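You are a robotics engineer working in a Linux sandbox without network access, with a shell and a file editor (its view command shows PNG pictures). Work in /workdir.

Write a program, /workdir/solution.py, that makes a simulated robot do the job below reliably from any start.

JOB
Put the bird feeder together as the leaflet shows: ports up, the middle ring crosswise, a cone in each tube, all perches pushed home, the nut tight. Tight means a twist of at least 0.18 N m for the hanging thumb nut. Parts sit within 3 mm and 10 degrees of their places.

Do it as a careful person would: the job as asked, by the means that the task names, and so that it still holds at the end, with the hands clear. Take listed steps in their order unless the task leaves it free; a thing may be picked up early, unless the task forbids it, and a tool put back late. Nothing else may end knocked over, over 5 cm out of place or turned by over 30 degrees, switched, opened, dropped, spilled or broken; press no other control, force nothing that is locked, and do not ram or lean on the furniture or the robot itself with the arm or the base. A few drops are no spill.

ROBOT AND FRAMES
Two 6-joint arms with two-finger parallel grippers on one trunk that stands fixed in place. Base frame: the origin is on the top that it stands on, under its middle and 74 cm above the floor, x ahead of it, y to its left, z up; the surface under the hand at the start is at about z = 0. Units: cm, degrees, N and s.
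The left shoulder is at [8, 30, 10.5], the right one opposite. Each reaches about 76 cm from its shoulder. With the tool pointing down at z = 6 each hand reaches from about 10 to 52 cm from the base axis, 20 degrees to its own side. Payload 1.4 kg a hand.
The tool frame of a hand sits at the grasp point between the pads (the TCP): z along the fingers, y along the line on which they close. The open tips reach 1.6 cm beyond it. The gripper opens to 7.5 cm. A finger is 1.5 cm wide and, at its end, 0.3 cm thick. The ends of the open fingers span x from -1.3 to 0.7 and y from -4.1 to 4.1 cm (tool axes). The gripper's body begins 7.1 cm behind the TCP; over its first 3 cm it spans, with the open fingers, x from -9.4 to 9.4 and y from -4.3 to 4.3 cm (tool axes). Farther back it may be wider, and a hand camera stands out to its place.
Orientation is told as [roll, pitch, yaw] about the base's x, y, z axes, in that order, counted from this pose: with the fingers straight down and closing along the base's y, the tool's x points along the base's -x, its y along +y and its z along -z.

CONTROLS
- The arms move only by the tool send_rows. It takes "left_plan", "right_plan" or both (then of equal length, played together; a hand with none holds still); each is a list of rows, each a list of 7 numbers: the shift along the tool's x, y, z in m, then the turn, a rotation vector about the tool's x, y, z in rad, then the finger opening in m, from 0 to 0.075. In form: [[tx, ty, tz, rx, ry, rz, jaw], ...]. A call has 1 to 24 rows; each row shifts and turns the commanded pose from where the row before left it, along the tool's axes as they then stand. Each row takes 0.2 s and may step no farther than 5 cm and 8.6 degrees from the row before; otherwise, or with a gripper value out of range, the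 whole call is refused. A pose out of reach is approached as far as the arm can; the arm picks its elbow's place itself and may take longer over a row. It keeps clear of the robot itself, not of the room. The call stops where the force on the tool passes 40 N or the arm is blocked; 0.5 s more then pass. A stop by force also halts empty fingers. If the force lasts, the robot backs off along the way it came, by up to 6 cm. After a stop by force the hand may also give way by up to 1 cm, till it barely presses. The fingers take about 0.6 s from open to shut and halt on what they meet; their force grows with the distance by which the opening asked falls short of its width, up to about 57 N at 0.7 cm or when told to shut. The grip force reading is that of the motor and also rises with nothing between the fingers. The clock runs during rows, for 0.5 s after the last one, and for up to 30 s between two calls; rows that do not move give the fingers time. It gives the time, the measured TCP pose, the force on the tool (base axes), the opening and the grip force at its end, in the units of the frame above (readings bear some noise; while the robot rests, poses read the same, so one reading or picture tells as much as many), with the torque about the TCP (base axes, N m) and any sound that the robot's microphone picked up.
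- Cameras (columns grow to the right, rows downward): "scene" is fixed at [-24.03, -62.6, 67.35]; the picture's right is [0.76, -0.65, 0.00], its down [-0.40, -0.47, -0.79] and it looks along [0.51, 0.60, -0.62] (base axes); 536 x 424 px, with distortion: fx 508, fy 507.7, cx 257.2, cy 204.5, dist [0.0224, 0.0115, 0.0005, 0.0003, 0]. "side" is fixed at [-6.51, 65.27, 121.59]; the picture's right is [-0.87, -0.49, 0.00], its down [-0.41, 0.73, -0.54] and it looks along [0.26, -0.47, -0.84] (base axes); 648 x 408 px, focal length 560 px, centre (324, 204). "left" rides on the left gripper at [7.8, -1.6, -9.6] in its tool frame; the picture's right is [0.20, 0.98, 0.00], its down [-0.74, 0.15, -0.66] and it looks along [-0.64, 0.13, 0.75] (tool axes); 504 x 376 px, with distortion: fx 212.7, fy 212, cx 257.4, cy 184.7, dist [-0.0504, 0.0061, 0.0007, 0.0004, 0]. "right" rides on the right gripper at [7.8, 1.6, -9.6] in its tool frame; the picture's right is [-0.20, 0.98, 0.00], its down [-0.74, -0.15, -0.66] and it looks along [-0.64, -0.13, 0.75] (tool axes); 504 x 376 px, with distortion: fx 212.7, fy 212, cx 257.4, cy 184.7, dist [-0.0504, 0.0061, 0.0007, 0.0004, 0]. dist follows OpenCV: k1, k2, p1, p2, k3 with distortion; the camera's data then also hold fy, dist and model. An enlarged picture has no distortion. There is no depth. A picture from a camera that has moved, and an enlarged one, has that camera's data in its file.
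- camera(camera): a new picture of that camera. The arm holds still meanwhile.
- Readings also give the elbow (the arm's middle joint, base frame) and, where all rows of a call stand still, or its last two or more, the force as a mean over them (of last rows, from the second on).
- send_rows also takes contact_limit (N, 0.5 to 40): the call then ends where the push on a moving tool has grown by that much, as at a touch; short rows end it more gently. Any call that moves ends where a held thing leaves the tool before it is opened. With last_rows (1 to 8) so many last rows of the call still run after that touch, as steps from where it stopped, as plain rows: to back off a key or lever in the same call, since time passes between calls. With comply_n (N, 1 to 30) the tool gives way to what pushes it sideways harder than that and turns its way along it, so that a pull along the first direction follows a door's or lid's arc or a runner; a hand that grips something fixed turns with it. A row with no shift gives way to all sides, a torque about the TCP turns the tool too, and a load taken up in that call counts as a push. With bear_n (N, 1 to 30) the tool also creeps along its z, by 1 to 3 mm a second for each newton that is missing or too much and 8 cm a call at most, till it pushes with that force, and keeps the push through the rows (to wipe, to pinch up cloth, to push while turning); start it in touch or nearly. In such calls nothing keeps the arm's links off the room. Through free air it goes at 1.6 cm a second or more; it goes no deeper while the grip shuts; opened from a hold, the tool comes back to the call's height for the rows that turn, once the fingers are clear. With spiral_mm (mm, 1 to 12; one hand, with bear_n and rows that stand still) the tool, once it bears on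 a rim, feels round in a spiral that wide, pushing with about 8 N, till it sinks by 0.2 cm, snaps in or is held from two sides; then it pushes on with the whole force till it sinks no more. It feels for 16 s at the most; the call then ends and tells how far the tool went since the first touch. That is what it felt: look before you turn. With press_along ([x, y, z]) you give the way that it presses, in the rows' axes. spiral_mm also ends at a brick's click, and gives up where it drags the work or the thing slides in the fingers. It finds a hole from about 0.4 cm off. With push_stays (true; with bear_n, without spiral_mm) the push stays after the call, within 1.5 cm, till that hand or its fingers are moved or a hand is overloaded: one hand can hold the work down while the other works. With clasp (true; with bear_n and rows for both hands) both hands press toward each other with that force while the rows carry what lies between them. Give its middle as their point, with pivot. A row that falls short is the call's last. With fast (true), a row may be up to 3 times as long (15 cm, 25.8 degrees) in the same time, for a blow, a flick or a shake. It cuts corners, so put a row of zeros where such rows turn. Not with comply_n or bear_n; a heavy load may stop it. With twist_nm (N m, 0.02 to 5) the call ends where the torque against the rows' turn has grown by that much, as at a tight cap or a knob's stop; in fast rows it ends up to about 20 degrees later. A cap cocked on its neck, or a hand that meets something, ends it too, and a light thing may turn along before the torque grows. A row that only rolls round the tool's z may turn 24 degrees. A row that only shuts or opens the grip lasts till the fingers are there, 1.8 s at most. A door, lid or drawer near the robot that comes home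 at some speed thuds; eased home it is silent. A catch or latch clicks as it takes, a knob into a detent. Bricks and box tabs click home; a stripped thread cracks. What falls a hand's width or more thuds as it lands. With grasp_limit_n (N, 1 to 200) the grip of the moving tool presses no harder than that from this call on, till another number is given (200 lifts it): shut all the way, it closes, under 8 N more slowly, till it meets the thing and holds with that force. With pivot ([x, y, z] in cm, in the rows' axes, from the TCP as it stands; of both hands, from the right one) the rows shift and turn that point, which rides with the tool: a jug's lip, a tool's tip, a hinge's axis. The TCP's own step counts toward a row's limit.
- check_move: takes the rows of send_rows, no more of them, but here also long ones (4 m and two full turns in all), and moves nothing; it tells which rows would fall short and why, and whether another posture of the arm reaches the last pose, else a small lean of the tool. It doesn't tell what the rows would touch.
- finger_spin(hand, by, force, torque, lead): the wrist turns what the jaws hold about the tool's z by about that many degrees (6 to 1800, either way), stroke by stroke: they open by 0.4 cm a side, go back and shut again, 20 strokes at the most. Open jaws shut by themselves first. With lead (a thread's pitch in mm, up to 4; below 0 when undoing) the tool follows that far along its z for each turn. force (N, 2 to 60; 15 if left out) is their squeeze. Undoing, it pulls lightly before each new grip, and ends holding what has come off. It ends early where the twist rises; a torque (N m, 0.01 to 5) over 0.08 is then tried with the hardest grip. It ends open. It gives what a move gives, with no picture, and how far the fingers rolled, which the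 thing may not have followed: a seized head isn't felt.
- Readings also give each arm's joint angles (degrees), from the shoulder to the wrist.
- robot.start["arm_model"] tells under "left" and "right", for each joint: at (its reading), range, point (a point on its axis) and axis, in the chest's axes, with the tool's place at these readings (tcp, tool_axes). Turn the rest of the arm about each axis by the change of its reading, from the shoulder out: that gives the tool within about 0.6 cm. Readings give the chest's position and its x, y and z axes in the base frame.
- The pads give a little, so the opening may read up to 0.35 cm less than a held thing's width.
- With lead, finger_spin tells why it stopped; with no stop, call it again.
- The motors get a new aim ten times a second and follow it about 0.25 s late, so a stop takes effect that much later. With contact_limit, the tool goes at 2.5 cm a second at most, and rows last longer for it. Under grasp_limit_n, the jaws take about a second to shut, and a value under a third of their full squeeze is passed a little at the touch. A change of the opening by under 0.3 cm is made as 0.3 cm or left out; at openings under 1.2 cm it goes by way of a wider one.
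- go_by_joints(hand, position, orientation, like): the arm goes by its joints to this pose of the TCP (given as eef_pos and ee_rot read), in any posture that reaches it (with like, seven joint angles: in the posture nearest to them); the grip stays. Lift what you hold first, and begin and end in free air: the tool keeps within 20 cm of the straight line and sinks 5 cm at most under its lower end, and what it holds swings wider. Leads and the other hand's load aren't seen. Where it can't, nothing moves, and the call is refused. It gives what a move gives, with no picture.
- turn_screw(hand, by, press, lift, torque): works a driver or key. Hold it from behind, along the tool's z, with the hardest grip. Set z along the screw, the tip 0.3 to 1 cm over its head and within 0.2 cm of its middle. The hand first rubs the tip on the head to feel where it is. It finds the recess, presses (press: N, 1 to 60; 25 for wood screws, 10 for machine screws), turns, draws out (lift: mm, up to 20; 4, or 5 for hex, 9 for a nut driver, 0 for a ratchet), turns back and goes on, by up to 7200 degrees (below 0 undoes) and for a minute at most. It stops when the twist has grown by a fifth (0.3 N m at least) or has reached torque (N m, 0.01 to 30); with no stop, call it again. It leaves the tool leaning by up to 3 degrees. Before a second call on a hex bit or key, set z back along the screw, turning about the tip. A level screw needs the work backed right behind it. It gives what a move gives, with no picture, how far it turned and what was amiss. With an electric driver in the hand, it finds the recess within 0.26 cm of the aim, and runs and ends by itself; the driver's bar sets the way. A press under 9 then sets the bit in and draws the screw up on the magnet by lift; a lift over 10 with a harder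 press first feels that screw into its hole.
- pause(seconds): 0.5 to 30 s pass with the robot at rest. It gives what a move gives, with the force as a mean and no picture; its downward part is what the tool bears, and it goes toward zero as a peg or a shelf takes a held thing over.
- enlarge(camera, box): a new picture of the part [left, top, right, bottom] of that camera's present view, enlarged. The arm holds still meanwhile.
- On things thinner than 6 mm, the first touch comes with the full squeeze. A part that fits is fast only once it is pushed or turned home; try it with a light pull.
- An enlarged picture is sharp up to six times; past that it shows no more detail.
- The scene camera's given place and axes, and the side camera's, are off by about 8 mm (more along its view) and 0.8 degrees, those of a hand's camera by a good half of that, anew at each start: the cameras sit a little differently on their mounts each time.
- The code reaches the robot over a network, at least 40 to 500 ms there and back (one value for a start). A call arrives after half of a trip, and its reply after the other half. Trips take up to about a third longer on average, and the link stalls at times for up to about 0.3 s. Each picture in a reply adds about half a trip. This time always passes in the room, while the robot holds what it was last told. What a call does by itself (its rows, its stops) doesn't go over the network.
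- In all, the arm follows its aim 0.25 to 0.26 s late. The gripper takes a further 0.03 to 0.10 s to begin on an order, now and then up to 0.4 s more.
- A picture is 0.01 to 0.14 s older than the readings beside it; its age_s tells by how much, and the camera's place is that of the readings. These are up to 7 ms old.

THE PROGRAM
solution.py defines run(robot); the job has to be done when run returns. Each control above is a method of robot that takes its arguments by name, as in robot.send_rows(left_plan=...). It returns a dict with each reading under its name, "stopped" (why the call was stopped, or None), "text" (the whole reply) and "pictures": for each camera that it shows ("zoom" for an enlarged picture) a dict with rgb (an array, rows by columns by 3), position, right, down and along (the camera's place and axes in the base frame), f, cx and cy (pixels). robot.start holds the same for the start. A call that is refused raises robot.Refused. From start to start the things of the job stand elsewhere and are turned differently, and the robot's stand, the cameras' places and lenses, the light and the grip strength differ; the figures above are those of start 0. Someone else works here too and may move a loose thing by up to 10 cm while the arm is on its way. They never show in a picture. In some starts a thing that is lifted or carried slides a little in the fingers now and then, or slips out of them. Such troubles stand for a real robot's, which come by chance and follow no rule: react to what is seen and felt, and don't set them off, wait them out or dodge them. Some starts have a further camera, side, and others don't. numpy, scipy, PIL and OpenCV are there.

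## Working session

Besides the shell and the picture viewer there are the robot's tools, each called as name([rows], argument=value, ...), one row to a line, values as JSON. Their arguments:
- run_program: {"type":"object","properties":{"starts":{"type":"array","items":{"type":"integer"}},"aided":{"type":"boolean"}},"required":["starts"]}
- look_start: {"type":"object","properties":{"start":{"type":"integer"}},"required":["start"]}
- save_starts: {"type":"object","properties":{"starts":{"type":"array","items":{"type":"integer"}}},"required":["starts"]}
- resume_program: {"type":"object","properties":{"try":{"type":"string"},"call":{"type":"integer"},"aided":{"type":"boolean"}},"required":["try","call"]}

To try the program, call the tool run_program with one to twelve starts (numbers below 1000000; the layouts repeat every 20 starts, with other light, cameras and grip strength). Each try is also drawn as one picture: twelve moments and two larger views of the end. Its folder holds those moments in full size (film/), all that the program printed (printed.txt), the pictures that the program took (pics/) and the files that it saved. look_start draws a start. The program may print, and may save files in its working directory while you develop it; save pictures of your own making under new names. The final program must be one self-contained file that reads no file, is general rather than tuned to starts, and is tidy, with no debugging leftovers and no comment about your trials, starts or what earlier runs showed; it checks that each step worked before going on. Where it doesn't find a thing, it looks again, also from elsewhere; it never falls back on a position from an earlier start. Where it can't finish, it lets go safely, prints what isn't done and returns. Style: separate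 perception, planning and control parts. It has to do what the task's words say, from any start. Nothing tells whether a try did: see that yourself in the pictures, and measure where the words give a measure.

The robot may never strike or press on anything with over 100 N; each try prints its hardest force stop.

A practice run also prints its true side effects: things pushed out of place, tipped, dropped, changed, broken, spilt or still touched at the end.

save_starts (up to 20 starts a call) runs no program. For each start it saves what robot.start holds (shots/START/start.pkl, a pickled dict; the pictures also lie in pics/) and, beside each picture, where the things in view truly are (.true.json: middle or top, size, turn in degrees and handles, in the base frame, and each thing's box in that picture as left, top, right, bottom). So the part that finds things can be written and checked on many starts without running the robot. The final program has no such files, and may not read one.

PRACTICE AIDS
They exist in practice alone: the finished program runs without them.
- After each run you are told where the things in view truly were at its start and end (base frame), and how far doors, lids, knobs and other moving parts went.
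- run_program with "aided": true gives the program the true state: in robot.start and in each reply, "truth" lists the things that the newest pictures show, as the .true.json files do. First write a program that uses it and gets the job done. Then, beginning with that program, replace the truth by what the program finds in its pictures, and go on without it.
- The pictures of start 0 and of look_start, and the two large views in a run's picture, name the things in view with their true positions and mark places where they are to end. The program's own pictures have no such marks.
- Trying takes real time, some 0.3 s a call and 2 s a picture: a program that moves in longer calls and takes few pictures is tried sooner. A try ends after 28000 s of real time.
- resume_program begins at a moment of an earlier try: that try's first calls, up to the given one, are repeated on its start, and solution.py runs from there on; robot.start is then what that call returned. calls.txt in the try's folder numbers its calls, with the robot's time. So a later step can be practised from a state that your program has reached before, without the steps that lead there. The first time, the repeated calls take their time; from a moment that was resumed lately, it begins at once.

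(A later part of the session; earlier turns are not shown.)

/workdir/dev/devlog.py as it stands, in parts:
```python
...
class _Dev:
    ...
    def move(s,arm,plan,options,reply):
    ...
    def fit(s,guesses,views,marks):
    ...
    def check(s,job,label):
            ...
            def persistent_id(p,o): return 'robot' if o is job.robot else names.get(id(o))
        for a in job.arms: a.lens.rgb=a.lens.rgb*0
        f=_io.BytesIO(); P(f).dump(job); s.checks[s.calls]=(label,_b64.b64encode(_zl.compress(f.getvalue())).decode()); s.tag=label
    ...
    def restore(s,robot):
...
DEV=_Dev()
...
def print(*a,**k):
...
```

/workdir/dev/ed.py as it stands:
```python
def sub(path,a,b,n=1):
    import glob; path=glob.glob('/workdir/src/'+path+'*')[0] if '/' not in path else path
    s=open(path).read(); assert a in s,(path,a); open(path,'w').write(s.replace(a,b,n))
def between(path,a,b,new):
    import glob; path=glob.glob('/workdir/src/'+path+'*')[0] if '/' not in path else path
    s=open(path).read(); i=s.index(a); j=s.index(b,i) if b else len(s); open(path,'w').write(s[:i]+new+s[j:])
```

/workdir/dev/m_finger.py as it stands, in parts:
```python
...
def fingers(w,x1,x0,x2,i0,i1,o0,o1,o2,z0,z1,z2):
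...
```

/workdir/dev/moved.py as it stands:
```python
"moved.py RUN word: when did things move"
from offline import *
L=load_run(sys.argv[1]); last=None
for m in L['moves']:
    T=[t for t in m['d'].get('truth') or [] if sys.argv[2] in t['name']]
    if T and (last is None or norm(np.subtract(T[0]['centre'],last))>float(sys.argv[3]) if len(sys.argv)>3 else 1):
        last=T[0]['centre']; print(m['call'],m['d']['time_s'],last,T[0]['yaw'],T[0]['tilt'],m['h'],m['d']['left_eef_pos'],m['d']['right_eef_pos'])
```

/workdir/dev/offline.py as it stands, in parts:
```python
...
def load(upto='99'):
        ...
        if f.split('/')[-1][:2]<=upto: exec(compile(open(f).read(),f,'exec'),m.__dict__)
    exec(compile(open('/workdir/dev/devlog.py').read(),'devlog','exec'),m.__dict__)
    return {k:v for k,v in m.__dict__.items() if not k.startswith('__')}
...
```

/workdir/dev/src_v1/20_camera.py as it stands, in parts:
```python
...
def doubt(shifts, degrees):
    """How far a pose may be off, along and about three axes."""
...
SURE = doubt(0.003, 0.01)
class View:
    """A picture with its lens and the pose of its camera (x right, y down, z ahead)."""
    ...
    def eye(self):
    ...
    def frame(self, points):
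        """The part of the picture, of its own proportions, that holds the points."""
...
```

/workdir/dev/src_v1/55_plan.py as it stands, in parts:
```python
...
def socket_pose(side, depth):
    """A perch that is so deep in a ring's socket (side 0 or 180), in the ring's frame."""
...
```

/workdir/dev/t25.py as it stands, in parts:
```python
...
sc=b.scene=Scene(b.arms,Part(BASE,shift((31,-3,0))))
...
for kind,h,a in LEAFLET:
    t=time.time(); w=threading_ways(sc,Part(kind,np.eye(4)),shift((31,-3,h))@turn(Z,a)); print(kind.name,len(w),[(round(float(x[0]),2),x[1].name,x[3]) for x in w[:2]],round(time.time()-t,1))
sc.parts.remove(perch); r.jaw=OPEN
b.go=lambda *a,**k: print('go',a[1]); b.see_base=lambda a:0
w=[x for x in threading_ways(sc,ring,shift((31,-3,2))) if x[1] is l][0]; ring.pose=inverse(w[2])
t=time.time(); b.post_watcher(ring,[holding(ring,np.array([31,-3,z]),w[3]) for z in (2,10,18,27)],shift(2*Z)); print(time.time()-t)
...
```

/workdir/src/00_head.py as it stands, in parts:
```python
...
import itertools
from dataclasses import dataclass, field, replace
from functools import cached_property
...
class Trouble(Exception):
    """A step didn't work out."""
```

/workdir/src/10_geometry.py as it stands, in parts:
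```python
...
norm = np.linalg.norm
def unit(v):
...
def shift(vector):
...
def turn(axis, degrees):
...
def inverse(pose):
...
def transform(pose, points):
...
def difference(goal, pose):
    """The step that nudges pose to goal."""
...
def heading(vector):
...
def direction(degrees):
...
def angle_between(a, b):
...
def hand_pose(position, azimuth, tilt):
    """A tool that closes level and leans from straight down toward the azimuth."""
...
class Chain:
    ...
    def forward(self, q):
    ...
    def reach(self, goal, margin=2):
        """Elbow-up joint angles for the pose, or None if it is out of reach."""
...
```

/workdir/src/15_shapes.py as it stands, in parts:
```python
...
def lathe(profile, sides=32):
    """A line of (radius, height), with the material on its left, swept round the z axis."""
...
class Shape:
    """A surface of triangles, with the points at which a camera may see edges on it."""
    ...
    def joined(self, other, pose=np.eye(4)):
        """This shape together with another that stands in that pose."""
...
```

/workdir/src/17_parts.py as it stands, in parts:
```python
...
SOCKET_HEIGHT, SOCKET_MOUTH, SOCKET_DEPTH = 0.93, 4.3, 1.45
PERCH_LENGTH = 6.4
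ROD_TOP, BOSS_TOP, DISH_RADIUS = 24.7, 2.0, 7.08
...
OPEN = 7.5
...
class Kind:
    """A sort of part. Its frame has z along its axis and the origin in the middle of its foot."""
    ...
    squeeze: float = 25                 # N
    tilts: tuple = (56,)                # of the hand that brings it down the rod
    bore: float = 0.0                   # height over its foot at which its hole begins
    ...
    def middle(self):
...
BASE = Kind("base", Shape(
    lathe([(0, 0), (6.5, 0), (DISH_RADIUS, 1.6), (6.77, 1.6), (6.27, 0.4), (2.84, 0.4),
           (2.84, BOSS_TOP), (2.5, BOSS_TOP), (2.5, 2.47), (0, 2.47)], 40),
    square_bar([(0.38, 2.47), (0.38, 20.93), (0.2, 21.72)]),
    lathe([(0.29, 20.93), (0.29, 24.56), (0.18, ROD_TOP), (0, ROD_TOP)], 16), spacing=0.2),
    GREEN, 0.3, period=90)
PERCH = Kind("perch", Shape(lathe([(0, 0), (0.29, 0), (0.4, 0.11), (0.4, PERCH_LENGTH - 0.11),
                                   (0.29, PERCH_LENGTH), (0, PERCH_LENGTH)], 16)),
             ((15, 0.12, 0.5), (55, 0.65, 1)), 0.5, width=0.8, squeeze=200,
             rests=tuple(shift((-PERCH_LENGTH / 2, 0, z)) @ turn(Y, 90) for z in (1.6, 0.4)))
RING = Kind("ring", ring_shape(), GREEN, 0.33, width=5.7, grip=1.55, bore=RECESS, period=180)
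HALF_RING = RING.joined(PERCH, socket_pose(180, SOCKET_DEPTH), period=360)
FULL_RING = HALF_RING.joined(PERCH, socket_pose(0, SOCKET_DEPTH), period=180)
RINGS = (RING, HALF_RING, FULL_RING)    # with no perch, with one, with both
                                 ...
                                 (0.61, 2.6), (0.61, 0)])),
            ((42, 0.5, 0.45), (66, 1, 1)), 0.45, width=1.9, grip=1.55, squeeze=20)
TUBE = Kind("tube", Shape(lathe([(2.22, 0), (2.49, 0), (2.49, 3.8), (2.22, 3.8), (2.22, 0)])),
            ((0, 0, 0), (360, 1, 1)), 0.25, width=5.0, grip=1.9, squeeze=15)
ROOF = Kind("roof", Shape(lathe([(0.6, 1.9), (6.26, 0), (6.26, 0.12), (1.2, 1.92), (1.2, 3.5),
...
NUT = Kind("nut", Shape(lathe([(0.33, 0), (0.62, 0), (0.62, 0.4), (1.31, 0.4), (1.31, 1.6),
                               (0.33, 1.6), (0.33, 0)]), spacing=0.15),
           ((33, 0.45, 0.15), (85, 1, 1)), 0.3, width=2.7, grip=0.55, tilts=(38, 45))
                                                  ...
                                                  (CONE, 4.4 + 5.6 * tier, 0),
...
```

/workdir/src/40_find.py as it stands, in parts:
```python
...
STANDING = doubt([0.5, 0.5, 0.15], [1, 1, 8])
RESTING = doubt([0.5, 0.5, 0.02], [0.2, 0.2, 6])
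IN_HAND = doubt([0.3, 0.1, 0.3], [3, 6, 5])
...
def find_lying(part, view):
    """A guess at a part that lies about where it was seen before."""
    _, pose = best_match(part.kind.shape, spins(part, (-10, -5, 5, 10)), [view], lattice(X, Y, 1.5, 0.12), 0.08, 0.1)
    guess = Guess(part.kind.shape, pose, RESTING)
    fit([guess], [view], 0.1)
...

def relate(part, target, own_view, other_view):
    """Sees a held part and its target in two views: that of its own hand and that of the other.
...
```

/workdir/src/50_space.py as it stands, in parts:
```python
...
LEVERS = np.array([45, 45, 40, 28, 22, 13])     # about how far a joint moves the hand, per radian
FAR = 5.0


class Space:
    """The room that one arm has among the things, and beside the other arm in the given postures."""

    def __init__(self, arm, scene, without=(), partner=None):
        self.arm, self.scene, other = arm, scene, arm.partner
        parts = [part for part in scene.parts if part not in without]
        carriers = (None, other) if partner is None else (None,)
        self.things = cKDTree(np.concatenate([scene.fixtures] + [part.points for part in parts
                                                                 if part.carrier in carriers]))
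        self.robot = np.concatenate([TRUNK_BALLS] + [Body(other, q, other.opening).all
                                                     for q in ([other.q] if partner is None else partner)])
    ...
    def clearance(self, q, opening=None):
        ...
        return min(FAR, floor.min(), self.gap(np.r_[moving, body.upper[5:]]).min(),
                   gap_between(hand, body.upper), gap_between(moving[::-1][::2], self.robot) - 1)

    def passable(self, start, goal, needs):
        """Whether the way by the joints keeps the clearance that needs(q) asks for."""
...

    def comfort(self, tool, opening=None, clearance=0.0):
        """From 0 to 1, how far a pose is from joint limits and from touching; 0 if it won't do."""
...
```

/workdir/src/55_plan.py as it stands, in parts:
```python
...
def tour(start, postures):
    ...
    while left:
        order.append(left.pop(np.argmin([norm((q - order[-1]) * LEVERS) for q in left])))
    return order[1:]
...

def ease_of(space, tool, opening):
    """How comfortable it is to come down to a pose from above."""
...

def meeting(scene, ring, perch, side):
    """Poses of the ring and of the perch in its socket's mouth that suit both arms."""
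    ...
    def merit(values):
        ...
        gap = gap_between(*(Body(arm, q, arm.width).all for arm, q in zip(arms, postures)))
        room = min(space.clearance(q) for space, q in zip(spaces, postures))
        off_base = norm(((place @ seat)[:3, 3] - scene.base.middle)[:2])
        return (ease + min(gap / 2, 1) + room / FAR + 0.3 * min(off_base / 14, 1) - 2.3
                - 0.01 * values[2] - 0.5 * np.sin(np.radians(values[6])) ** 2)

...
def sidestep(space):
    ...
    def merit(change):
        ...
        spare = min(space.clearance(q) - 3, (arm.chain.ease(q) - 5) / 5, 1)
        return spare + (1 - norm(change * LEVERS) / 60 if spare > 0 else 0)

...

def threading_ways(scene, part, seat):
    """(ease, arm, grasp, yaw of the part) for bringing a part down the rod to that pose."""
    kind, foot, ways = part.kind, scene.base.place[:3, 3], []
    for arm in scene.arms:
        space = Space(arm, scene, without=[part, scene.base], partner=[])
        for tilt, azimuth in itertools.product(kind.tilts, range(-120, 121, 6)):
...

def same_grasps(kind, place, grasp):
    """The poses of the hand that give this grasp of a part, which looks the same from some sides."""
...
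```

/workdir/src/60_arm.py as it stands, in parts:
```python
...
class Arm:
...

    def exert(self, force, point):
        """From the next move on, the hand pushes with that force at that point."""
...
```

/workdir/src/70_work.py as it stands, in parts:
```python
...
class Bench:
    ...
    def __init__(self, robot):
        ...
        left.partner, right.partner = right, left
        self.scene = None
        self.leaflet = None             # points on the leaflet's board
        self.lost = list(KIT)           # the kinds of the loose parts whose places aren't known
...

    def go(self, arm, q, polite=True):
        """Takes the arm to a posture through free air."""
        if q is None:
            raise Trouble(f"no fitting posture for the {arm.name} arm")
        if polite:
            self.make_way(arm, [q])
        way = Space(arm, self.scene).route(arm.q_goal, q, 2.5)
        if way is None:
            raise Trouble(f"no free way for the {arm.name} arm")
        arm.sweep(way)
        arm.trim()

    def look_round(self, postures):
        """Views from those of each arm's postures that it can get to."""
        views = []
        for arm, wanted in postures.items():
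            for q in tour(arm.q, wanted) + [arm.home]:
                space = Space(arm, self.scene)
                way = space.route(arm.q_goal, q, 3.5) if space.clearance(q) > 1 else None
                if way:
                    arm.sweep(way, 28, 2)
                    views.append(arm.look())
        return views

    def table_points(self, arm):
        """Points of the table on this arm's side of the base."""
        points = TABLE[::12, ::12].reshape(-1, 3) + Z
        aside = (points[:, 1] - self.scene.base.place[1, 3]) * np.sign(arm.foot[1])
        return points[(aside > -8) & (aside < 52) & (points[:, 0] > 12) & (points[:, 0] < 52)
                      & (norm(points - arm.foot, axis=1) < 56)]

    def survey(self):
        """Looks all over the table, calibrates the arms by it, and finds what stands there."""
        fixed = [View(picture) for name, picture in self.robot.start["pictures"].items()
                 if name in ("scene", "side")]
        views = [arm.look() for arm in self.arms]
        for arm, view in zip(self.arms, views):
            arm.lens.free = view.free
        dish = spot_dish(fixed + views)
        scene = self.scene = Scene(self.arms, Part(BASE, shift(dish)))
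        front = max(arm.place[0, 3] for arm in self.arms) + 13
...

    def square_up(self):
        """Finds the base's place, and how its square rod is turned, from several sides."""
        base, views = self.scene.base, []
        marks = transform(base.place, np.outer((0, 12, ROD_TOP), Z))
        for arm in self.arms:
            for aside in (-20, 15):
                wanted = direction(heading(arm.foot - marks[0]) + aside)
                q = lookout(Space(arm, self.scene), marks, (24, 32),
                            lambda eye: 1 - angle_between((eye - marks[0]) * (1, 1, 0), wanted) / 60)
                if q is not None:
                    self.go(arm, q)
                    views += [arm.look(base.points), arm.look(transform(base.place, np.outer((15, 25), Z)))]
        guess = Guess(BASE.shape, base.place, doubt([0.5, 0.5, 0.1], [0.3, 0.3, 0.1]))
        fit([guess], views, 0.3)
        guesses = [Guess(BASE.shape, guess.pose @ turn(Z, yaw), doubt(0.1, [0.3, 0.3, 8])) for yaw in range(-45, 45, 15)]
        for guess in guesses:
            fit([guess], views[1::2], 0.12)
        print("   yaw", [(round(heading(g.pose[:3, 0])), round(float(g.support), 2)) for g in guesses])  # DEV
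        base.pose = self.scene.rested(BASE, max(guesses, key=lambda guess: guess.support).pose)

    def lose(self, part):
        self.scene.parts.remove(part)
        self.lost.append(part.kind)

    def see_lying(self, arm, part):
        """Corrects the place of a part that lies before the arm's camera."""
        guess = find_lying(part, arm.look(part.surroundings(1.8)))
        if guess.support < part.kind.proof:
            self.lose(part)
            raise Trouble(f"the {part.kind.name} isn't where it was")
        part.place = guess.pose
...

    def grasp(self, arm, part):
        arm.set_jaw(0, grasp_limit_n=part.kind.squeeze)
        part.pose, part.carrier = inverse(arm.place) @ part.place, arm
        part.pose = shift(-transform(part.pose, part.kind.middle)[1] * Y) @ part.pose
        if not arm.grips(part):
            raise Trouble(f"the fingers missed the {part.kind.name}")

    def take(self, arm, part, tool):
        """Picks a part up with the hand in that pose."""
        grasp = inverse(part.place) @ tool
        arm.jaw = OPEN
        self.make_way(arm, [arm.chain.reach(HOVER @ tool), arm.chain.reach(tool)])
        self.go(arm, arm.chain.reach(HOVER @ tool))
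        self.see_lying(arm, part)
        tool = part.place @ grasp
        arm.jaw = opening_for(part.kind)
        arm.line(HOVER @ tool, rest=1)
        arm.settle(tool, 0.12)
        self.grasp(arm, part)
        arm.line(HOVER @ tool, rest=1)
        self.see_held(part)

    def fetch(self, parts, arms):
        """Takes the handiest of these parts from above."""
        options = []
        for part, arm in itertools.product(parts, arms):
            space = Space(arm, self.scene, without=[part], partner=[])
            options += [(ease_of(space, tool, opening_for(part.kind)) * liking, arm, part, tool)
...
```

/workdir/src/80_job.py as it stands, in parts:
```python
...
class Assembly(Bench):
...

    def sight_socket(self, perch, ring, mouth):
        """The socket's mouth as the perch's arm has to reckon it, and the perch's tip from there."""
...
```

```bash
cd /workdir
cd dev; python3 - <<'E'
from ed import *
sub('00','from dataclasses','from contextlib import contextmanager, suppress\nfrom dataclasses')
sub('17','tilts: tuple = (56,)                #','tilts: tuple = (57.5,)              #')
sub('17','width=5.7, grip=1.55','width=5.7, grip=1.95')
sub('17','width=1.9, grip=1.55','width=1.9, grip=1.85')
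sub('17','width=5.0, grip=1.9, squeeze=15)','width=5.0, grip=2.5, squeeze=15, tilts=(60,))')
between('50','    def passable(','    def comfort(','''    def advance(self, start, goal, needs):
        """The last posture on the straight way to the goal that keeps the clearance needs(q)."""
        way, gone, last = max(travel(start, goal), 1e-6), 0, start
        while last is not goal:
            q = start + (goal - start) * gone / way if gone < way else goal
            spare = self.clearance(q) - needs(q)
            if spare < 0:
                break
            last, gone = q, gone + 0.6 + 0.8 * spare
        return last

    def route(self, start, goal, margin):
        """Joint waypoints of a free way to the goal, or None. Grows a tree from either end."""
        ends = [(q, self.clearance(q) - 0.3) for q in (start, goal)]

        def needs(q):
            return min(margin, *(gap + 0.04 * margin * travel(end, q) for end, gap in ends))

        if self.advance(start, goal, needs) is goal:
            return [goal]
        chain, trees = self.arm.chain, [[[start]], [[goal]]]
        for attempt in range(700):
            spot = start + (goal - start) * CHANCE.random()
            spot += CHANCE.normal(size=6) * CHANCE.uniform(2, min(8 + attempt / 6, 35)) / LEVERS
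            spot, branches = np.clip(spot, chain.low + 0.05, chain.high - 0.05), {}
            for k in (attempt % 2, 1 - attempt % 2):
                branch = min(trees[k], key=lambda way: travel(way[-1], spot))
                end = self.advance(branch[-1], spot, needs)
                branches[k] = branch + [end if end is spot else 0.2 * branch[-1] + 0.8 * end]
                if end is not spot and travel(branch[-1], end) < 1.5:
                    break
                trees[k].append(branches[k])
                spot = branches[k][-1]
            if len(branches) == 2 and branches[0][-1] is branches[1][-1]:
                return self.shortened(branches[0] + branches[1][-2::-1], needs)[1:]
        return None

    def shortened(self, way, needs):
        """Cuts the corners of a way, and leaves out the waypoints that aren't needed."""
        for _ in range(12 * len(way)):
            if len(way) < 3:
                break
            k = CHANCE.integers(1, len(way) - 1)
            before, after = way[k - 1], way[k + 1]
            inner = CHANCE.dirichlet((1, 4, 1)) @ way[k - 1:k + 2]
            if self.advance(before, after, needs) is after:
                del way[k]
            elif self.advance(inner, after, needs) is after and self.advance(inner, before, needs) is before:
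                way[k] = inner
        return way

''')
sub('50','''FAR = 5.0
''','''FAR = 5.0


def travel(start, goal):
    return norm((goal - start) * LEVERS)


def screened(points, eye, spheres):
    """Which of the points the balls hide from the eye."""
    rays, centres = points - eye, spheres[:, :3] - eye
    along = np.clip(unit(rays) @ centres.T, 0, norm(rays, axis=1, keepdims=True))
    return np.any(np.sum(centres ** 2, 1) - 2 * along * (unit(rays) @ centres.T) + along ** 2 < spheres[:, 3] ** 2, 1)
''')
sub('50','gap_between(hand, body.upper), gap','gap_between(hand, body.upper) - 1, gap')
sub('55','[norm((q - order[-1]) * LEVERS) for q in left]','[travel(order[-1], q) for q in left]')
sub('55','1 - norm(change * LEVERS) / 60','1 - travel(arm.q_goal, q) / 60')
between('55','def ease_of(','def meeting(','''def crossing(scene, arm, spot):
    """By how many degrees the arm has to swing past the base to get there."""
    inward = -np.sign(arm.foot[1])
    return max(0, inward * (heading(spot - arm.foot) - heading(scene.base.middle - arm.foot)))


def ease_of(space, tool, opening):
    """How comfortable it is to come down to a pose from above."""
    ease = space.comfort(tool, opening, 0.2)
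    ease = ease and min(ease, *(space.comfort(shift(height * Z) @ tool, opening, 0.2)
                                for height in (1.5, 3, HOVER[2, 3])))
    return ease / (1 + crossing(space.scene, space.arm, tool[:3, 3]) / 20)


''')
sub('55','''        room = min(space.clearance(q) for space, q in zip(spaces, postures))
''','''        beyond = pusher.chain.reach(shift(-4 * (place @ seat)[:3, 2]) @ tools[1])
        room = min(*(space.clearance(q) for space, q in zip(spaces, postures)),
                   0 if beyond is None else spaces[1].clearance(beyond) + 1)
''')
sub('55','''                - 0.01 * values[2] - 0.5''','''                - 0.004 * sum(crossing(scene, arm, values[:3]) for arm in arms)
                - 0.01 * values[2] - 0.5''')
sub('55','def threading_ways(scene, part, seat):','def threading_ways(scene, kind, seat):')
sub('55','kind, foot, ways = part.kind, scene.base.place[:3, 3], []','foot, ways = scene.base.place[:3, 3], []')
sub('55','space = Space(arm, scene, without=[part, scene.base], partner=[])','space = Space(arm, scene, without=[scene.held_by(arm), scene.base], partner=[])')
between('55','def same_grasps(',None,'''def handiest(scene, parts, ways):
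    """(arm, part, its pose, grasp, yaw on the rod) for taking up one of the parts in one of the ways.

    A part looks the same from several sides, so its pose may be told as turned. None if no way will do.
    """
    distinct = {}
    for ease, arm, grasp, yaw in ways:
        distinct.setdefault((arm, grasp.round(3).tobytes()), (ease, arm, grasp, yaw))
    options = []
    for part in parts:
        spaces = {arm: Space(arm, scene, without=[part], partner=[]) for arm in scene.arms}
        for angle in range(0, 360, max(part.kind.period, 10)):
            pose = part.place @ turn(Z, angle)
            options += [(ease * ease_of(spaces[arm], pose @ grasp, opening_for(part.kind)), arm, part, pose, grasp, yaw)
                        for ease, arm, grasp, yaw in distinct.values()]
    best = max(options, key=lambda option: option[0])
    print("   handiest", best[1].name, round(best[0], 2), round(best[-1]))  # DEV
    return best[1:] if best[0] else None


def staging_place(scene, part, taker, grasp):
    """Where a held part can be set down so that an arm can take it up with that grasp, or None."""
    giver, opening = part.carrier, opening_for(part.kind)
    spaces = [Space(arm, scene, without=[part], partner=[]) for arm in (giver, taker)]
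    corners, outline = np.concatenate(scene.trays), part.kind.points[::5]

    def place(values):
        spot = np.r_[values[:2], 0]
        azimuth = heading(spot - taker.foot) + values[2]
        return shift(spot + scene.level(spot[None]) * Z) @ turn(Z, azimuth - heading(grasp[:3, 2]))

    def turned(values):
        return place(values) @ turn(Z, values[3] // part.kind.period * part.kind.period)

    def merit(values):
        room = min(3, spaces[0].gap(balls(transform(place(values), outline), 0)).min())
        ease = room > 1.2 and ease_of(spaces[1], place(values) @ grasp, opening)
        return ease and ease * room * ease_of(spaces[0], turned(values) @ inverse(part.pose), opening)

    values = climb(merit, (*corners.min(0) - 3, -60, 0), (*corners.max(0) + 3, 60, 359), 3000, 40)
    return None if values is None else turned(values)

''')
sub('40','RESTING = doubt([0.5, 0.5, 0.02], [0.2, 0.2, 6])','RESTING = doubt([0.5, 0.5, 0.25], [0.3, 0.3, 6])')
sub('40','''    _, pose = best_match(part.kind.shape, spins(part, (-10, -5, 5, 10)), [view], lattice(X, Y, 1.5, 0.12), 0.08, 0.1)
''','''    offsets = np.concatenate([lattice(X, Y, 1.5, 0.12) + height * Z for height in (-0.24, 0, 0.24)])
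    _, pose = best_match(part.kind.shape, spins(part, (-10, -5, 5, 10)), [view], offsets, 0.08, 0.1)
''')
between('40','def relate(',None,'''def relate(part, target, own_view, other_view, loose=True):
    """Sees a held part and its target in two views: that of its own hand and that of the other.

    The two arms' reckonings differ a little, so the target is told in that of the part's arm.
    A part that is still loose of its target may have slid in the fingers. Returns the guesses at both.
    """
    offsets = np.mgrid[-8:9, -8:9, -8:9].reshape(3, -1).T * 0.12
    pose = match_held(part, own_view) if loose else part.place
    if target.carrier:
        target_pose = match_held(target, other_view)
    else:
        _, target_pose = best_match(target.kind.shape, spins(target, (-4, 4)), [other_view],
                                    lattice(X, Y, 1.2, 0.12), 0.07, 0.15)
    scores = (scan(part.kind.shape, pose, [other_view], offsets, 0.07)
              + scan(target.kind.shape, target_pose, [own_view], -offsets, 0.07))
    offset = offsets[np.argmax(scores * (1 - 0.2 * np.sum(offsets ** 2, 1)))]
    other_view.move(shift(-offset))
    axes = np.linalg.svd(unit(pose[:3, 3] - own_view.eye)[None])[2].T
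    guesses = [Guess(part.kind.shape, pose, doubt([0.2, 0.02, 0.02], [0.3, 1, 1]) * (1 if loose else 0.3), axes),
               Guess(target.kind.shape, shift(-offset) @ target_pose, doubt(0.3, 1 if target.carrier else [0.4, 0.4, 2]))]
    fit(guesses, [own_view, other_view], 0.08, [SURE, doubt(0.3, 0.4)])
    print("      relate", offset, scores.max().round(2), np.array([g.support for g in guesses]), difference(guesses[0].pose, part.place) / doubt(1, 1))  # DEV
    return guesses


def perch_depth(ring, side, view):
    """How deep a perch is in the ring's socket, by a view from its side; None if there is none."""
    offsets = np.mgrid[-7:8, -7:8, -7:8].reshape(3, -1).T * 0.14
    whole = ring.kind.shape.joined(PERCH.shape, socket_pose(side, SOCKET_DEPTH))
    guess = Guess(whole, best_match(whole, [ring.place], [view], offsets, 0.08, 0.1)[1], doubt(0.3, 1))
    fit([guess], [view], 0.1)
    mouth = guess.pose @ socket_pose(side, 0)
    axis = mouth[:3, 2]
    offsets = lattice(axis, 0.2 * unit(np.cross(axis, ring.middle - view.eye)), 1.0, 0.04) - 0.8 * axis
    score, pose = best_match(PERCH_END, [mouth], [view], offsets, 0.04)
    print("   depth", round(guess.support, 2), round(score, 2), (inverse(mouth) @ pose)[:3, 3])  # DEV
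    return -(inverse(mouth) @ pose)[2, 3] if score > 0.25 else None


def find_threaded(part, base, views):
    """A guess at a part that may be anywhere on the rod above its present pose."""
    for view in views:
        view.move(base.place @ inverse(find_lying(base, view).pose))
    rise = np.arange(-0.3, ROD_TOP - part.place[2, 3], 0.15)
    offsets = (lattice(X, Y, 0.3, 0.15) + rise[:, None, None] * Z).reshape(-1, 3)
    leans = [shift(part.middle) @ turn(direction(azimuth), lean) @ shift(-part.middle) @ part.place
             for azimuth in range(0, 360, 45) for lean in (7, 15)]
    _, pose = best_match(part.kind.shape, spins(part, (-5, 5)) + leans, views, offsets, 0.08, 0.25)
    guesses = [Guess(part.kind.shape, pose, doubt(0.2, 3)), Guess(base.kind.shape, base.place, SURE)]
    fit(guesses, views, 0.1, [doubt(0.2, 0.3)] * len(views))
    e = inverse(part.place) @ guesses[0].pose; print("   seated", e[:3, 3], np.degrees(e[:2, 2]), round(heading(e[:3, 0])), np.array([g.support for g in guesses]))  # DEV
    return guesses[0]


def base_shift(base, view):
    """Where the view shows the base, if that is plainly not where it was; else None."""
    near, _ = best_match(base.kind.shape, [base.place], [view], lattice(X, Y, 2.5, 0.25), 0.15)
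    far, pose = best_match(base.kind.shape, [base.place], [view], lattice(X, Y, 12, 0.3), 0.15)
    DEV.notes.append(("shift", DEV.calls, view.hand, near, far, pose[:3, 3] - base.place[:3, 3]))  # DEV
    return pose if far > 1.3 * near + 0.05 else None

''')
sub('17','RING = Kind("ring"','''PERCH_END = Shape(lathe([(0.4, PERCH_LENGTH - 0.4), (0.4, PERCH_LENGTH - 0.11), (0.29, PERCH_LENGTH),
                         (0, PERCH_LENGTH)], 16), spacing=0.04)
RING = Kind("ring"''')
sub('60','''    def exert(self''','''    @contextmanager
    def backing_out(self):
        """Takes the hand straight back to where it is now if there is trouble."""
        start = self.goal
        try:
            yield
        except Trouble:
            self.strain = self.partner.strain = np.zeros(6)
            with suppress(Trouble):
                self.line(start, 4)
            raise

    def exert(self''')
between('70','    def go(','    def look_round(','''    def go(self, arm, q, polite=True):
        """Takes the arm to a posture through free air, with an eye on the base where it passes near."""
        if q is None:
            raise Trouble(f"no fitting posture for the {arm.name} arm")
        if polite:
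            self.make_way(arm, [q])
        space = Space(arm, self.scene)
        way = space.route(arm.q_goal, q, 2.5) or space.route(arm.q_goal, q, 1.2)
        if way is None:
            raise Trouble(f"no free way for the {arm.name} arm")
        rod = balls(transform(self.scene.base.place, np.linspace(0 * Z, ROD_TOP * Z, 8)), 0)
        for goal in way:
            start = arm.q_goal
            for end in np.linspace(start, goal, int(travel(start, goal) / 22) + 2)[1:]:
                hands = np.concatenate([Body(arm, mid, OPEN).hand for mid in np.linspace(arm.q_goal, end, 3)])
                if gap_between(hands, rod) < 10 and travel(start, goal) > 1:
                    self.check_base()
                arm.sweep([end], rest=0)
        arm.trim()

    def check_base(self):
        """Makes sure that the base still stands where it did, if any camera can see it."""
        base = self.scene.base
        points = base.points[::40]
        bodies = {arm: Body(arm, arm.q, arm.width).all for arm in self.arms}
        options = []
        for camera, view in [*self.fixed.items(), *((arm, arm.prospect(arm.place, arm.width)) for arm in self.arms)]:
            spheres = np.concatenate([body for arm, body in bodies.items() if arm is not camera]
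                                     + [balls(part.points[::4], 0.6) for part in self.scene.parts if part.carrier])
            seen = unhidden(points, view, view.blinds) & ~screened(points, view.eye, spheres)
            options.append((seen.mean() + 0.15 * (camera in self.arms), camera))
        share, camera = max(options, key=lambda option: option[0])
        if share > 0.5:
            around = np.concatenate([points + offset for offset in lattice(X, Y, 8, 8)])
            pose = base_shift(base, camera.look() if camera in self.arms else self.look_from(camera, around))
            if pose is not None:
                base.pose = pose
                raise Trouble("the base has been moved")
        else: DEV.notes.append(("shift", DEV.calls, "none", 0, 0, np.zeros(3)))  # DEV

    def look_from(self, name, points):
        """An enlarged picture of a fixed camera."""
        reply = self.robot.enlarge(camera=name, box=self.fixed[name].frame(points))
        view = View(reply["pictures"]["zoom"])
        DEV.view(None, view, reply)  # DEV
        return view

''')
sub('70','''        self.scene = None
''','''        self.fixed = {name: View(picture) for name, picture in robot.start["pictures"].items()
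                      if name in ("scene", "side")}
        self.scene = None
''')
sub('70','''        fixed = [View(picture) for name, picture in self.robot.start["pictures"].items()
                 if name in ("scene", "side")]
        views''','''        views''')
sub('70','spot_dish(fixed + views)','spot_dish([*self.fixed.values(), *views])')
between('70','    def square_up(','    def lose(','''    def square_up(self):
        """Finds the base's place, and how its square rod is turned, from several sides."""
        base, whole, tops = self.scene.base, [], []
        for arm, aside in itertools.product(self.arms, (-20, 15)):
            marks = transform(base.place, np.outer((0, 12, ROD_TOP), Z))
            wanted = direction(heading(arm.foot - marks[0]) + aside)
            q = lookout(Space(arm, self.scene), marks, (24, 32),
                        lambda eye: 1 - angle_between((eye - marks[0]) * (1, 1, 0), wanted) / 60)
            if q is not None:
                self.go(arm, q)
                self.check_base()
                whole.append(arm.look(base.surroundings(2)))
                tops.append(arm.look(transform(base.place, np.outer((14, 26), Z))))
        if len(whole) < 2:
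            raise Trouble("the base can't be seen from two sides")
        angles = range(-84, 91, 6) if base.kind is not BASE else ()
        _, pose = best_match(base.kind.shape, spins(base, angles), whole, lattice(X, Y, 3, 0.2), 0.12, 0.05)
        guess = Guess(base.kind.shape, pose, doubt([0.5, 0.5, 0.1], [0.3, 0.3, 3]))
        fit([guess], whole, 0.2)
        if guess.support < BASE.proof:
            raise Trouble("the base isn't where it was")
        rods = [Guess(ROD_END, guess.pose @ turn(Z, yaw), doubt(0.1, [0.3, 0.3, 8]))
                for yaw in (range(-45, 45, 15) if base.kind is BASE else [0])]
        for rod in rods:
            fit([rod], tops, 0.12)
        print("   yaw", guess.pose[:3, 3], round(guess.support, 2), [(round(heading(g.pose[:3, 0])), round(float(g.support), 2)) for g in rods])  # DEV
        best = max(rods, key=lambda rod: rod.support) if base.kind is BASE else guess
        base.pose = shift(guess.pose[:3, 3] * (1, 1, 0)) @ turn(Z, heading(best.pose[:3, 0]))

''')
sub('70','''        rods = [Guess(ROD_END, guess.pose @ turn(Z, yaw), doubt(0.1, [0.3, 0.3, 8]))
                for yaw in (range(-45, 45, 15) if base.kind is BASE else [0])]
        for rod in rods:
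            fit([rod], tops, 0.12)
''','''        rods = [Guess(BASE.shape, guess.pose @ turn(Z, yaw), doubt(0.1, [0.3, 0.3, 8]))
                for yaw in range(-45, 45, 15) if base.kind is BASE]
        for rod in rods:
            fit([rod], tops, 0.12)
''')
sub('70','best = max(rods, key=lambda rod: rod.support) if base.kind is BASE else guess','best = max(rods, key=lambda rod: rod.support, default=guess)')
between('70','    def grasp(','    def fetch(','''    def grasp(self, arm, part):
        arm.set_jaw(0, grasp_limit_n=part.kind.squeeze)
        if not arm.grips(part):
            print("   width", arm.width)  # DEV
            arm.set_jaw(opening_for(part.kind))
            self.lose(part)
            raise Trouble(f"the fingers missed the {part.kind.name}")
        part.pose, part.carrier = inverse(arm.place) @ part.place, arm
        part.pose = shift(-transform(part.pose, part.kind.middle)[1] * Y) @ part.pose

    def take(self, arm, part, tool):
        """Picks a part up with the hand in that pose."""
        grasp = inverse(part.place) @ tool
        arm.jaw = OPEN
        self.make_way(arm, [arm.chain.reach(HOVER @ tool), arm.chain.reach(tool)])
        self.go(arm, arm.chain.reach(HOVER @ tool))
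        self.see_lying(arm, part)
        tool = part.place @ grasp
        arm.jaw = opening_for(part.kind)
        arm.line(HOVER @ tool, rest=1)
        with arm.backing_out():
            arm.settle(tool, 0.12)
            self.grasp(arm, part)
            arm.line(HOVER @ tool, rest=1)
        self.see_held(part)

''')
between('80','    def sight_socket(',None,'''    def sight_socket(self, perch, ring, mouth, loose):
        """The socket's mouth as the perch's arm has to reckon it, and the perch's tip from there."""
        own = perch.carrier.look(np.r_[perch.points, [ring.middle]])
        other = ring.carrier.look(np.r_[perch.points, ring.surroundings(0)])
        seen_perch, seen_ring = relate(perch, ring, own, other, loose)
        if seen_perch.support < 0.7 * PERCH.proof or seen_ring.support < RING.proof:
            raise Trouble("a perch and its ring aren't to be seen together")
        if loose:
            perch.place = seen_perch.pose
        e = inverse(seen_ring.pose @ mouth) @ seen_perch.pose; print("   rel", e[:3, 3], np.degrees(e[:2, 2]))  # DEV
        return seen_ring.pose @ mouth, (inverse(seen_ring.pose @ mouth) @ seen_perch.pose)[:3, 3]

    def press(self, perch, socket, stages):
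        """Presses the perch into the socket with one (force, depth) after the other."""
        pusher, holder = perch.carrier, perch.carrier.partner
        for force, depth in stages:
            tool = socket @ shift(-(depth + FLEX * force) * Z) @ inverse(perch.pose)
            pusher.exert(-force * socket[:3, 2], socket[:3, 3])
            holder.exert(force * socket[:3, 2], socket[:3, 3])
            play({pusher: pusher.path_through([tool]), holder: [holder.q_goal]}, 1)

    def start_perch(self, perch, ring, mouth):
        """Gets the perch's tip into the socket, whose pose it returns."""
        pusher, socket = perch.carrier, ring.place @ mouth
        for attempt in range(10):
            pusher.settle(socket @ shift((0.8 if attempt else 1.3) * Z) @ inverse(perch.pose))
            socket, tip = self.sight_socket(perch, ring, mouth, True)
            if norm(tip[:2]) < 0.3:
                pusher.settle(socket @ shift(0.3 * Z) @ inverse(perch.pose), 0.1)
                self.press(perch, socket, [(0, 0.3), (4, 0.5)])
                _, tip = self.sight_socket(perch, ring, mouth, False)
                if norm(tip[:2]) < 0.18 and tip[2] < -0.16:
                    return socket
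                self.press(perch, socket, [(0, 0)])
        raise Trouble("a perch didn't find its socket")

    def measure_perch(self, ring, side):
        """How deep the perch is in its socket, as the free hand sees it; None if it isn't there."""
        arm, socket = ring.carrier.partner, ring.place @ socket_pose(side, 0)
        marks = transform(socket, np.outer((0.5, 3, 5.5), Z))
        blinds = [(ring.kind.shape, ring.place), *hand_shapes(ring.carrier.place, ring.carrier.width)]
        self.go(arm, lookout(Space(arm, self.scene), marks, (19, 27),
                             lambda eye: 1 - abs(unit(eye - marks[1]) @ socket[:3, 2]), blinds), polite=False)
        return perch_depth(ring, side, arm.look(np.r_[ring.surroundings(0.5), [transform(socket, 7 * Z)]]))

    def fit_perch(self, ring):
        """Fetches a perch with the other hand and pushes it home in a held ring."""
        holder, pusher = ring.carrier, ring.carrier.partner
        side = 180 if ring.kind is RING else 0
        perch = self.fetch([part for part in self.scene.parts if part.kind is PERCH], [pusher])
        if perch.pose[0, 2] > 0:
            perch.pose = perch.pose @ shift(PERCH_LENGTH * Z) @ turn(X, 180)
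        holder.set_jaw(0, grasp_limit_n=200)
        place, mouth = meeting(self.scene, ring, perch, side)
        self.go(holder, holder.chain.reach(place @ inverse(ring.pose)))
        self.see_held(ring)
        self.go(pusher, pusher.chain.reach(ring.place @ mouth @ shift(3 * Z) @ inverse(perch.pose)), polite=False)
        with pusher.backing_out():
            socket = self.start_perch(perch, ring, mouth)
            most = 24
            self.press(perch, socket, [(0.35 * most, 0.7), (0.6 * most, 1.1), (0.8 * most, 1.4), (most, 1.5),
                                       (0.5 * most, 1.5), (0, 1.5)])
        self.let_go(perch, shift(-3 * pusher.place[:3, 2]))
        self.measure_perch(ring, side)
        self.scene.parts.remove(perch)
        ring.kind = RINGS[RINGS.index(ring.kind) + 1]

    def ready_ring(self):
        """A ring with both its perches."""
        if self.loose(*RINGS[::-1])[0].kind is not FULL_RING:
            self.loose(PERCH)
            ring = self.fetch(self.loose(*RINGS[::-1]), self.arms)
            while ring.kind is not FULL_RING:
                self.fit_perch(ring)

    def take_for_rod(self, kind, seat):
        """Gets such a part into a hand in a way that suits the rod; returns it and its yaw there."""
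        for _ in range(3):
            parts = self.loose(kind)
            ways = threading_ways(self.scene, kind, self.scene.base.place @ seat)
            print("   ways", len(ways), round(ways[0][0], 2), ways[0][1].name, round(ways[0][3]))  # DEV
            if parts[0].carrier is None:
                if choice := handiest(self.scene, parts, ways):
                    arm, part, part.pose, grasp, yaw = choice
                    self.take(arm, part, part.pose @ grasp)
                    return part, yaw
                parts = [self.fetch(parts, self.arms)]
            places = (staging_place(self.scene, parts[0], arm, grasp) for _, arm, grasp, _ in ways[::8])
            self.put(parts[0], next(place for place in places if place is not None))
        raise Trouble(f"no way to take the {kind.name} to the rod")

    def see_base(self, arm):
        base = self.scene.base
        guess = find_lying(base, arm.look(base.surroundings(1.5)))
        if guess.support < BASE.proof:
            raise Trouble("the base isn't where it was")
        turned = base.pose if base.kind is BASE else guess.pose
        base.pose = shift(guess.pose[:3, 3] * (1, 1, 0)) @ turn(Z, heading(turned[:3, 0]))

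    def take_places(self, part, height, yaw):
        """Brings the part over the rod, and the other hand where it sees the rod from the side."""
        arm, foot = part.carrier, self.scene.base.place[:3, 3]
        tools = [holding(part, foot + z * Z, yaw) for z in np.linspace(ROD_TOP + 2.5, height, 5)]
        postures = [arm.chain.reach(tool) for tool in tools]
        self.make_way(arm, postures)
        self.go(arm, postures[0])

        def liking(eye):
            return (abs(unit((eye - foot) * (1, 1, 0)) @ tools[0][:3, 1]) ** 2 - abs(eye[2] - ROD_TOP + 4) / 40
                    - max(0, 20 - norm((eye - foot)[:2])) / 10)

        marks = foot + np.outer((0, height, ROD_TOP + 3), Z)
        self.go(arm.partner, lookout(Space(arm.partner, self.scene, partner=postures), marks, (20, 32), liking), False)
        self.see_base(arm.partner)
        self.see_held(part)

    def sight_rod(self, part, height):
        """The base's foot, by the rod at that height, as the arm that holds the part has to reckon it."""
        arm, base = part.carrier, self.scene.base
        points = np.r_[part.surroundings(0.3), transform(base.place, np.outer((height, max(height - 5, 0)), Z))]
        seen_part, seen_base = relate(part, base, arm.look(points), arm.partner.look(points))
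        if seen_part.support < 0.7 * part.kind.proof or seen_base.support < BASE.proof:
            raise Trouble(f"the {part.kind.name} and the rod aren't to be seen together")
        part.place = seen_part.pose
        foot = transform(seen_base.pose, height * Z) - height * Z
        print("   rel", part.place[:3, 3] - foot, np.degrees(part.place[:2, 2]))  # DEV
        return foot

    def thread(self, part, yaw):
        """Gets the held part onto the rod's tip. Returns the base's foot as its arm reckons it."""
        arm, foot, entry = part.carrier, self.scene.base.place[:3, 3], ROD_TOP - part.kind.bore
        for attempt in range(8):
            arm.settle(holding(part, foot + (ROD_TOP + (0.5 if attempt else 1.2)) * Z, yaw))
            foot = self.sight_rod(part, ROD_TOP)
            if attempt and norm((part.place[:3, 3] - foot)[:2]) < 0.3:
                arm.settle(holding(part, foot + (entry + 0.25) * Z, yaw), 0.1)
                if part.kind is NUT:
                    return foot
                arm.line(holding(part, foot + (entry - 0.8) * Z, yaw), 2)
                offset = part.place[:3, 3] - self.sight_rod(part, ROD_TOP)
                if norm(offset[:2]) < 0.6 and offset[2] < entry - 0.3:
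                    return foot
        raise Trouble(f"the {part.kind.name} didn't go over the rod")

    def lower(self, part, foot, height, yaw):
        """Brings a threaded part down to its seat at that height."""
        arm = part.carrier
        arm.line(holding(part, foot + max(ROD_TOP - 6, height + 1.2) * Z, yaw), 3, contact_limit=15)
        arm.line(holding(part, foot + (height + 1.3) * Z, yaw), 6)
        foot = self.sight_rod(part, height)
        arm.line(holding(part, foot + (height + 0.8) * Z, yaw), 3)
        arm.line(holding(part, foot + height * Z, yaw), 2)
        if part.kind in (TUBE, FULL_RING):
            play({arm: arm.path_through(holding(part, foot + (height - 0.2) * Z + radius * direction(angle), yaw)
                                        for radius, angle in zip([0.25] * 9 + [0], range(0, 450, 45)))})
        self.let_go(part, shift(-6 * arm.place[:3, 2]))

    def mount(self, kind, height, angle):
        base, seat = self.scene.base, shift(height * Z) @ turn(Z, angle)
        if kind is FULL_RING:
            self.ready_ring()
        part, yaw = self.take_for_rod(kind, seat)
        arm = part.carrier
        self.take_places(part, height, yaw)
        with arm.backing_out():
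            foot = self.thread(part, yaw)
        if kind is NUT:
            self.nut, self.foot, self.yaw = part, foot, yaw
            return
        self.lower(part, foot, height, yaw)
        self.see_base(arm.partner)
        part.pose = base.place @ seat
        guess = find_threaded(part, base, [hand.look(np.r_[part.surroundings(2.5), [part.middle - 8 * Z]]) for hand in self.arms])
        self.scene.parts.remove(part)
        base.kind = base.kind.joined(kind, seat, period=180)
        print("   TRUE", [(t["name"][-5:], t["centre"], t["yaw"], t["tilt"]) for t in sorted(DEV.truth or [], key=lambda t: -t["centre"][2] - 99 * ("base" in t["name"])) if norm(t["centre"][:2] - foot[:2]) < 3][:3])  # DEV

    def recover(self):
        """Frees both hands and finds the base again."""
        for arm in self.arms:
            part = self.scene.held_by(arm)
            if part and arm.width < 0.3:
                self.lose(part)
                arm.jaw = OPEN
            elif part:
                self.put(part, spare_place(self.scene, part))
        self.square_up()

    def persist(self, step, *arguments):
        """Does a step, and after trouble sorts things out and does it again."""
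        for attempts_left in range(ATTEMPTS, 0, -1):
            try:
                if attempts_left < ATTEMPTS:
                    self.recover()
                return step(*arguments)
            except Trouble as trouble:
                print("!!", DEV.calls, trouble)  # DEV
                if attempts_left == 1:
                    raise
''')
sub('80','FLEX = ','ATTEMPTS = 4\nFLEX = ')
open('/workdir/src/55_plan.py','a').write('''
def spare_place(scene, part):
    """Where a held part can be set down out of the way."""
    arm, kind = part.carrier, part.kind
    space, corners = Space(arm, scene, without=[part], partner=[]), np.concatenate(scene.trays)

    def place(values):
        spot = np.r_[values[:2], 0]
        return shift(spot + scene.level(spot[None]) * Z) @ turn(Z, values[2]) @ kind.rests[kind is PERCH]

    def merit(values):
        room = min(FAR, space.gap(balls(transform(place(values), kind.points[::5]), 0)).min())
        ease = room > 1.2 and ease_of(space, place(values) @ inverse(part.pose), opening_for(kind))
        return ease * room / (1 + norm(values[:2] - part.middle[:2]) / 50)

    values = climb(merit, (*corners.min(0), 0), (*corners.max(0), 360), 2000, 40)
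    if values is None:
        raise Trouble(f"no room to set the {kind.name} down")
    return place(values)

''')
sub('/workdir/dev/devlog.py',"for a in job.arms: a.lens.rgb=a.lens.rgb*0","for v in [a.lens for a in job.arms]+list(job.fixed.values()): v.rgb=v.rgb*0; v.__dict__.pop('hsv',0)")
E
cat > main.py <<'E'
def main(robot):
    b=DEV.restore(robot)
    if b is None: b=Assembly(robot); b.step=0
    steps=[b.survey,lambda:b.persist(b.square_up)]+[lambda s=s:b.persist(b.mount,*s) for s in LEAFLET]
    while b.step<len(steps):
        steps[b.step](); b.step+=1; DEV.check(b,'step%d'%b.step)
E
./build.sh dev/main.py; python3 - <<'E'
import re
s=open('t25.py').read()
s=s.replace("threading_ways(sc,Part(kind,np.eye(4)),","threading_ways(sc,kind,").replace("threading_ways(sc,ring,","threading_ways(sc,ring.kind,")
s=s[:s.index("b.go=lambda")]+'''
w=threading_ways(sc,FULL_RING,shift((31,-3,2)))
t=time.time(); p=staging_place(sc,ring,w[0][1],w[0][2]); print(time.time()-t)
t=time.time(); spare_place(sc,ring); print(time.time()-t)
ring.pose,ring.carrier=p,None; t=time.time(); handiest(sc,[ring],w); print(time.time()-t)
sc.base.pose=shift((26,-3,0))
for goal in ((22,14,10),(19,17.5,6)):
  for k in range(3):
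    q=r.chain.reach(hand_pose(goal,75,56)); t=time.time(); way=Space(r,sc).route(r.q,q,2.5); print(time.time()-t,way and [r.chain.forward(x)[:3,3].round() for x in way])
b.look_from=lambda n,p:b.fixed[n]; sc.base.pose=shift((31,-3,0)); t=time.time()
print(base_shift(sc.base,b.fixed['side']),base_shift(Part(BASE,shift((26,0,0))),b.fixed['side']),DEV.notes,time.time()-t); b.check_base()
'''
open('t25.py','w').write(s)
E
python3 t25.py
```

```text
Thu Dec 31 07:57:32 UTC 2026
   climb meeting [0.92 0.69 0.66 0.7 ] [ 46.  -3.   8. -34.  38. -48.  -1.]
3.947568893432617
   climb meeting [0.66 0.38 0.23 0.75] [  29.   15.    8.  -71.   37. -104.   -5.]
3.777405261993408
ring 21 [(0.88, 'right', np.float64(0.0)), (0.88, 'right', np.float64(0.0))] 0.2
cone 37 [(1.0, 'right', 48), (1.0, 'left', -54)] 0.2
tube 38 [(1.0, 'right', 48), (1.0, 'left', -54)] 0.2
ring 24 [(0.91, 'left', np.float64(-90.0)), (0.91, 'left', np.float64(-90.0))] 0.2
cone 37 [(1.0, 'right', 48), (1.0, 'left', -54)] 0.2
tube 38 [(1.0, 'right', 48), (1.0, 'left', -54)] 0.2
ring 21 [(0.88, 'right', np.float64(0.0)), (0.88, 'right', np.float64(0.0))] 0.2
cone 37 [(1.0, 'right', 48), (1.0, 'left', -54)] 0.2
tube 38 [(1.0, 'right', 48), (1.0, 'left', -54)] 0.2
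roof 83 [(1.0, 'right', 48), (1.0, 'right', 48)] 0.5
washer 57 [(1.0, 'right', 48), (1.0, 'left', -54)] 0.4
nut 55 [(1.0, 'right', 48), (1.0, 'left', -54)] 0.3Traceback (most recent call last):
  File "/workdir/dev/t25.py", line 18, in <module>
    t=time.time(); p=staging_place(sc,ring,w[0][1],w[0][2]); print(time.time()-t)
                     ~~~~~~~~~~~~~^^^^^^^^^^^^^^^^^^^^^^^^^
  File "/workdir/src/55_plan.py", line 230, in staging_place
    values = climb(merit, (*corners.min(0) - 3, -60, 0), (*corners.max(0) + 3, 60, 359), 3000, 40)
  File "/workdir/src/55_plan.py", line 16, in climb
    for best, values in sorted(((merit(values), values) for values in starts), key=lambda peak: -peak[0])[:4]:
                        ~~~~~~^^^^^^^^^^^^^^^^^^^^^^^^^^^^^^^^^^^^^^^^^^^^^^^^^^^^^^^^^^^^^^^^^^^^^^^^^^^
  File "/workdir/src/55_plan.py", line 16, in <lambda>
    for best, values in sorted(((merit(values), values) for values in starts), key=lambda peak: -peak[0])[:4]:
                                                                                                ^^^^^^^^
TypeError: The numpy boolean negative, the `-` operator, is not supported, use the `~` operator or the logical_not function instead.
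```

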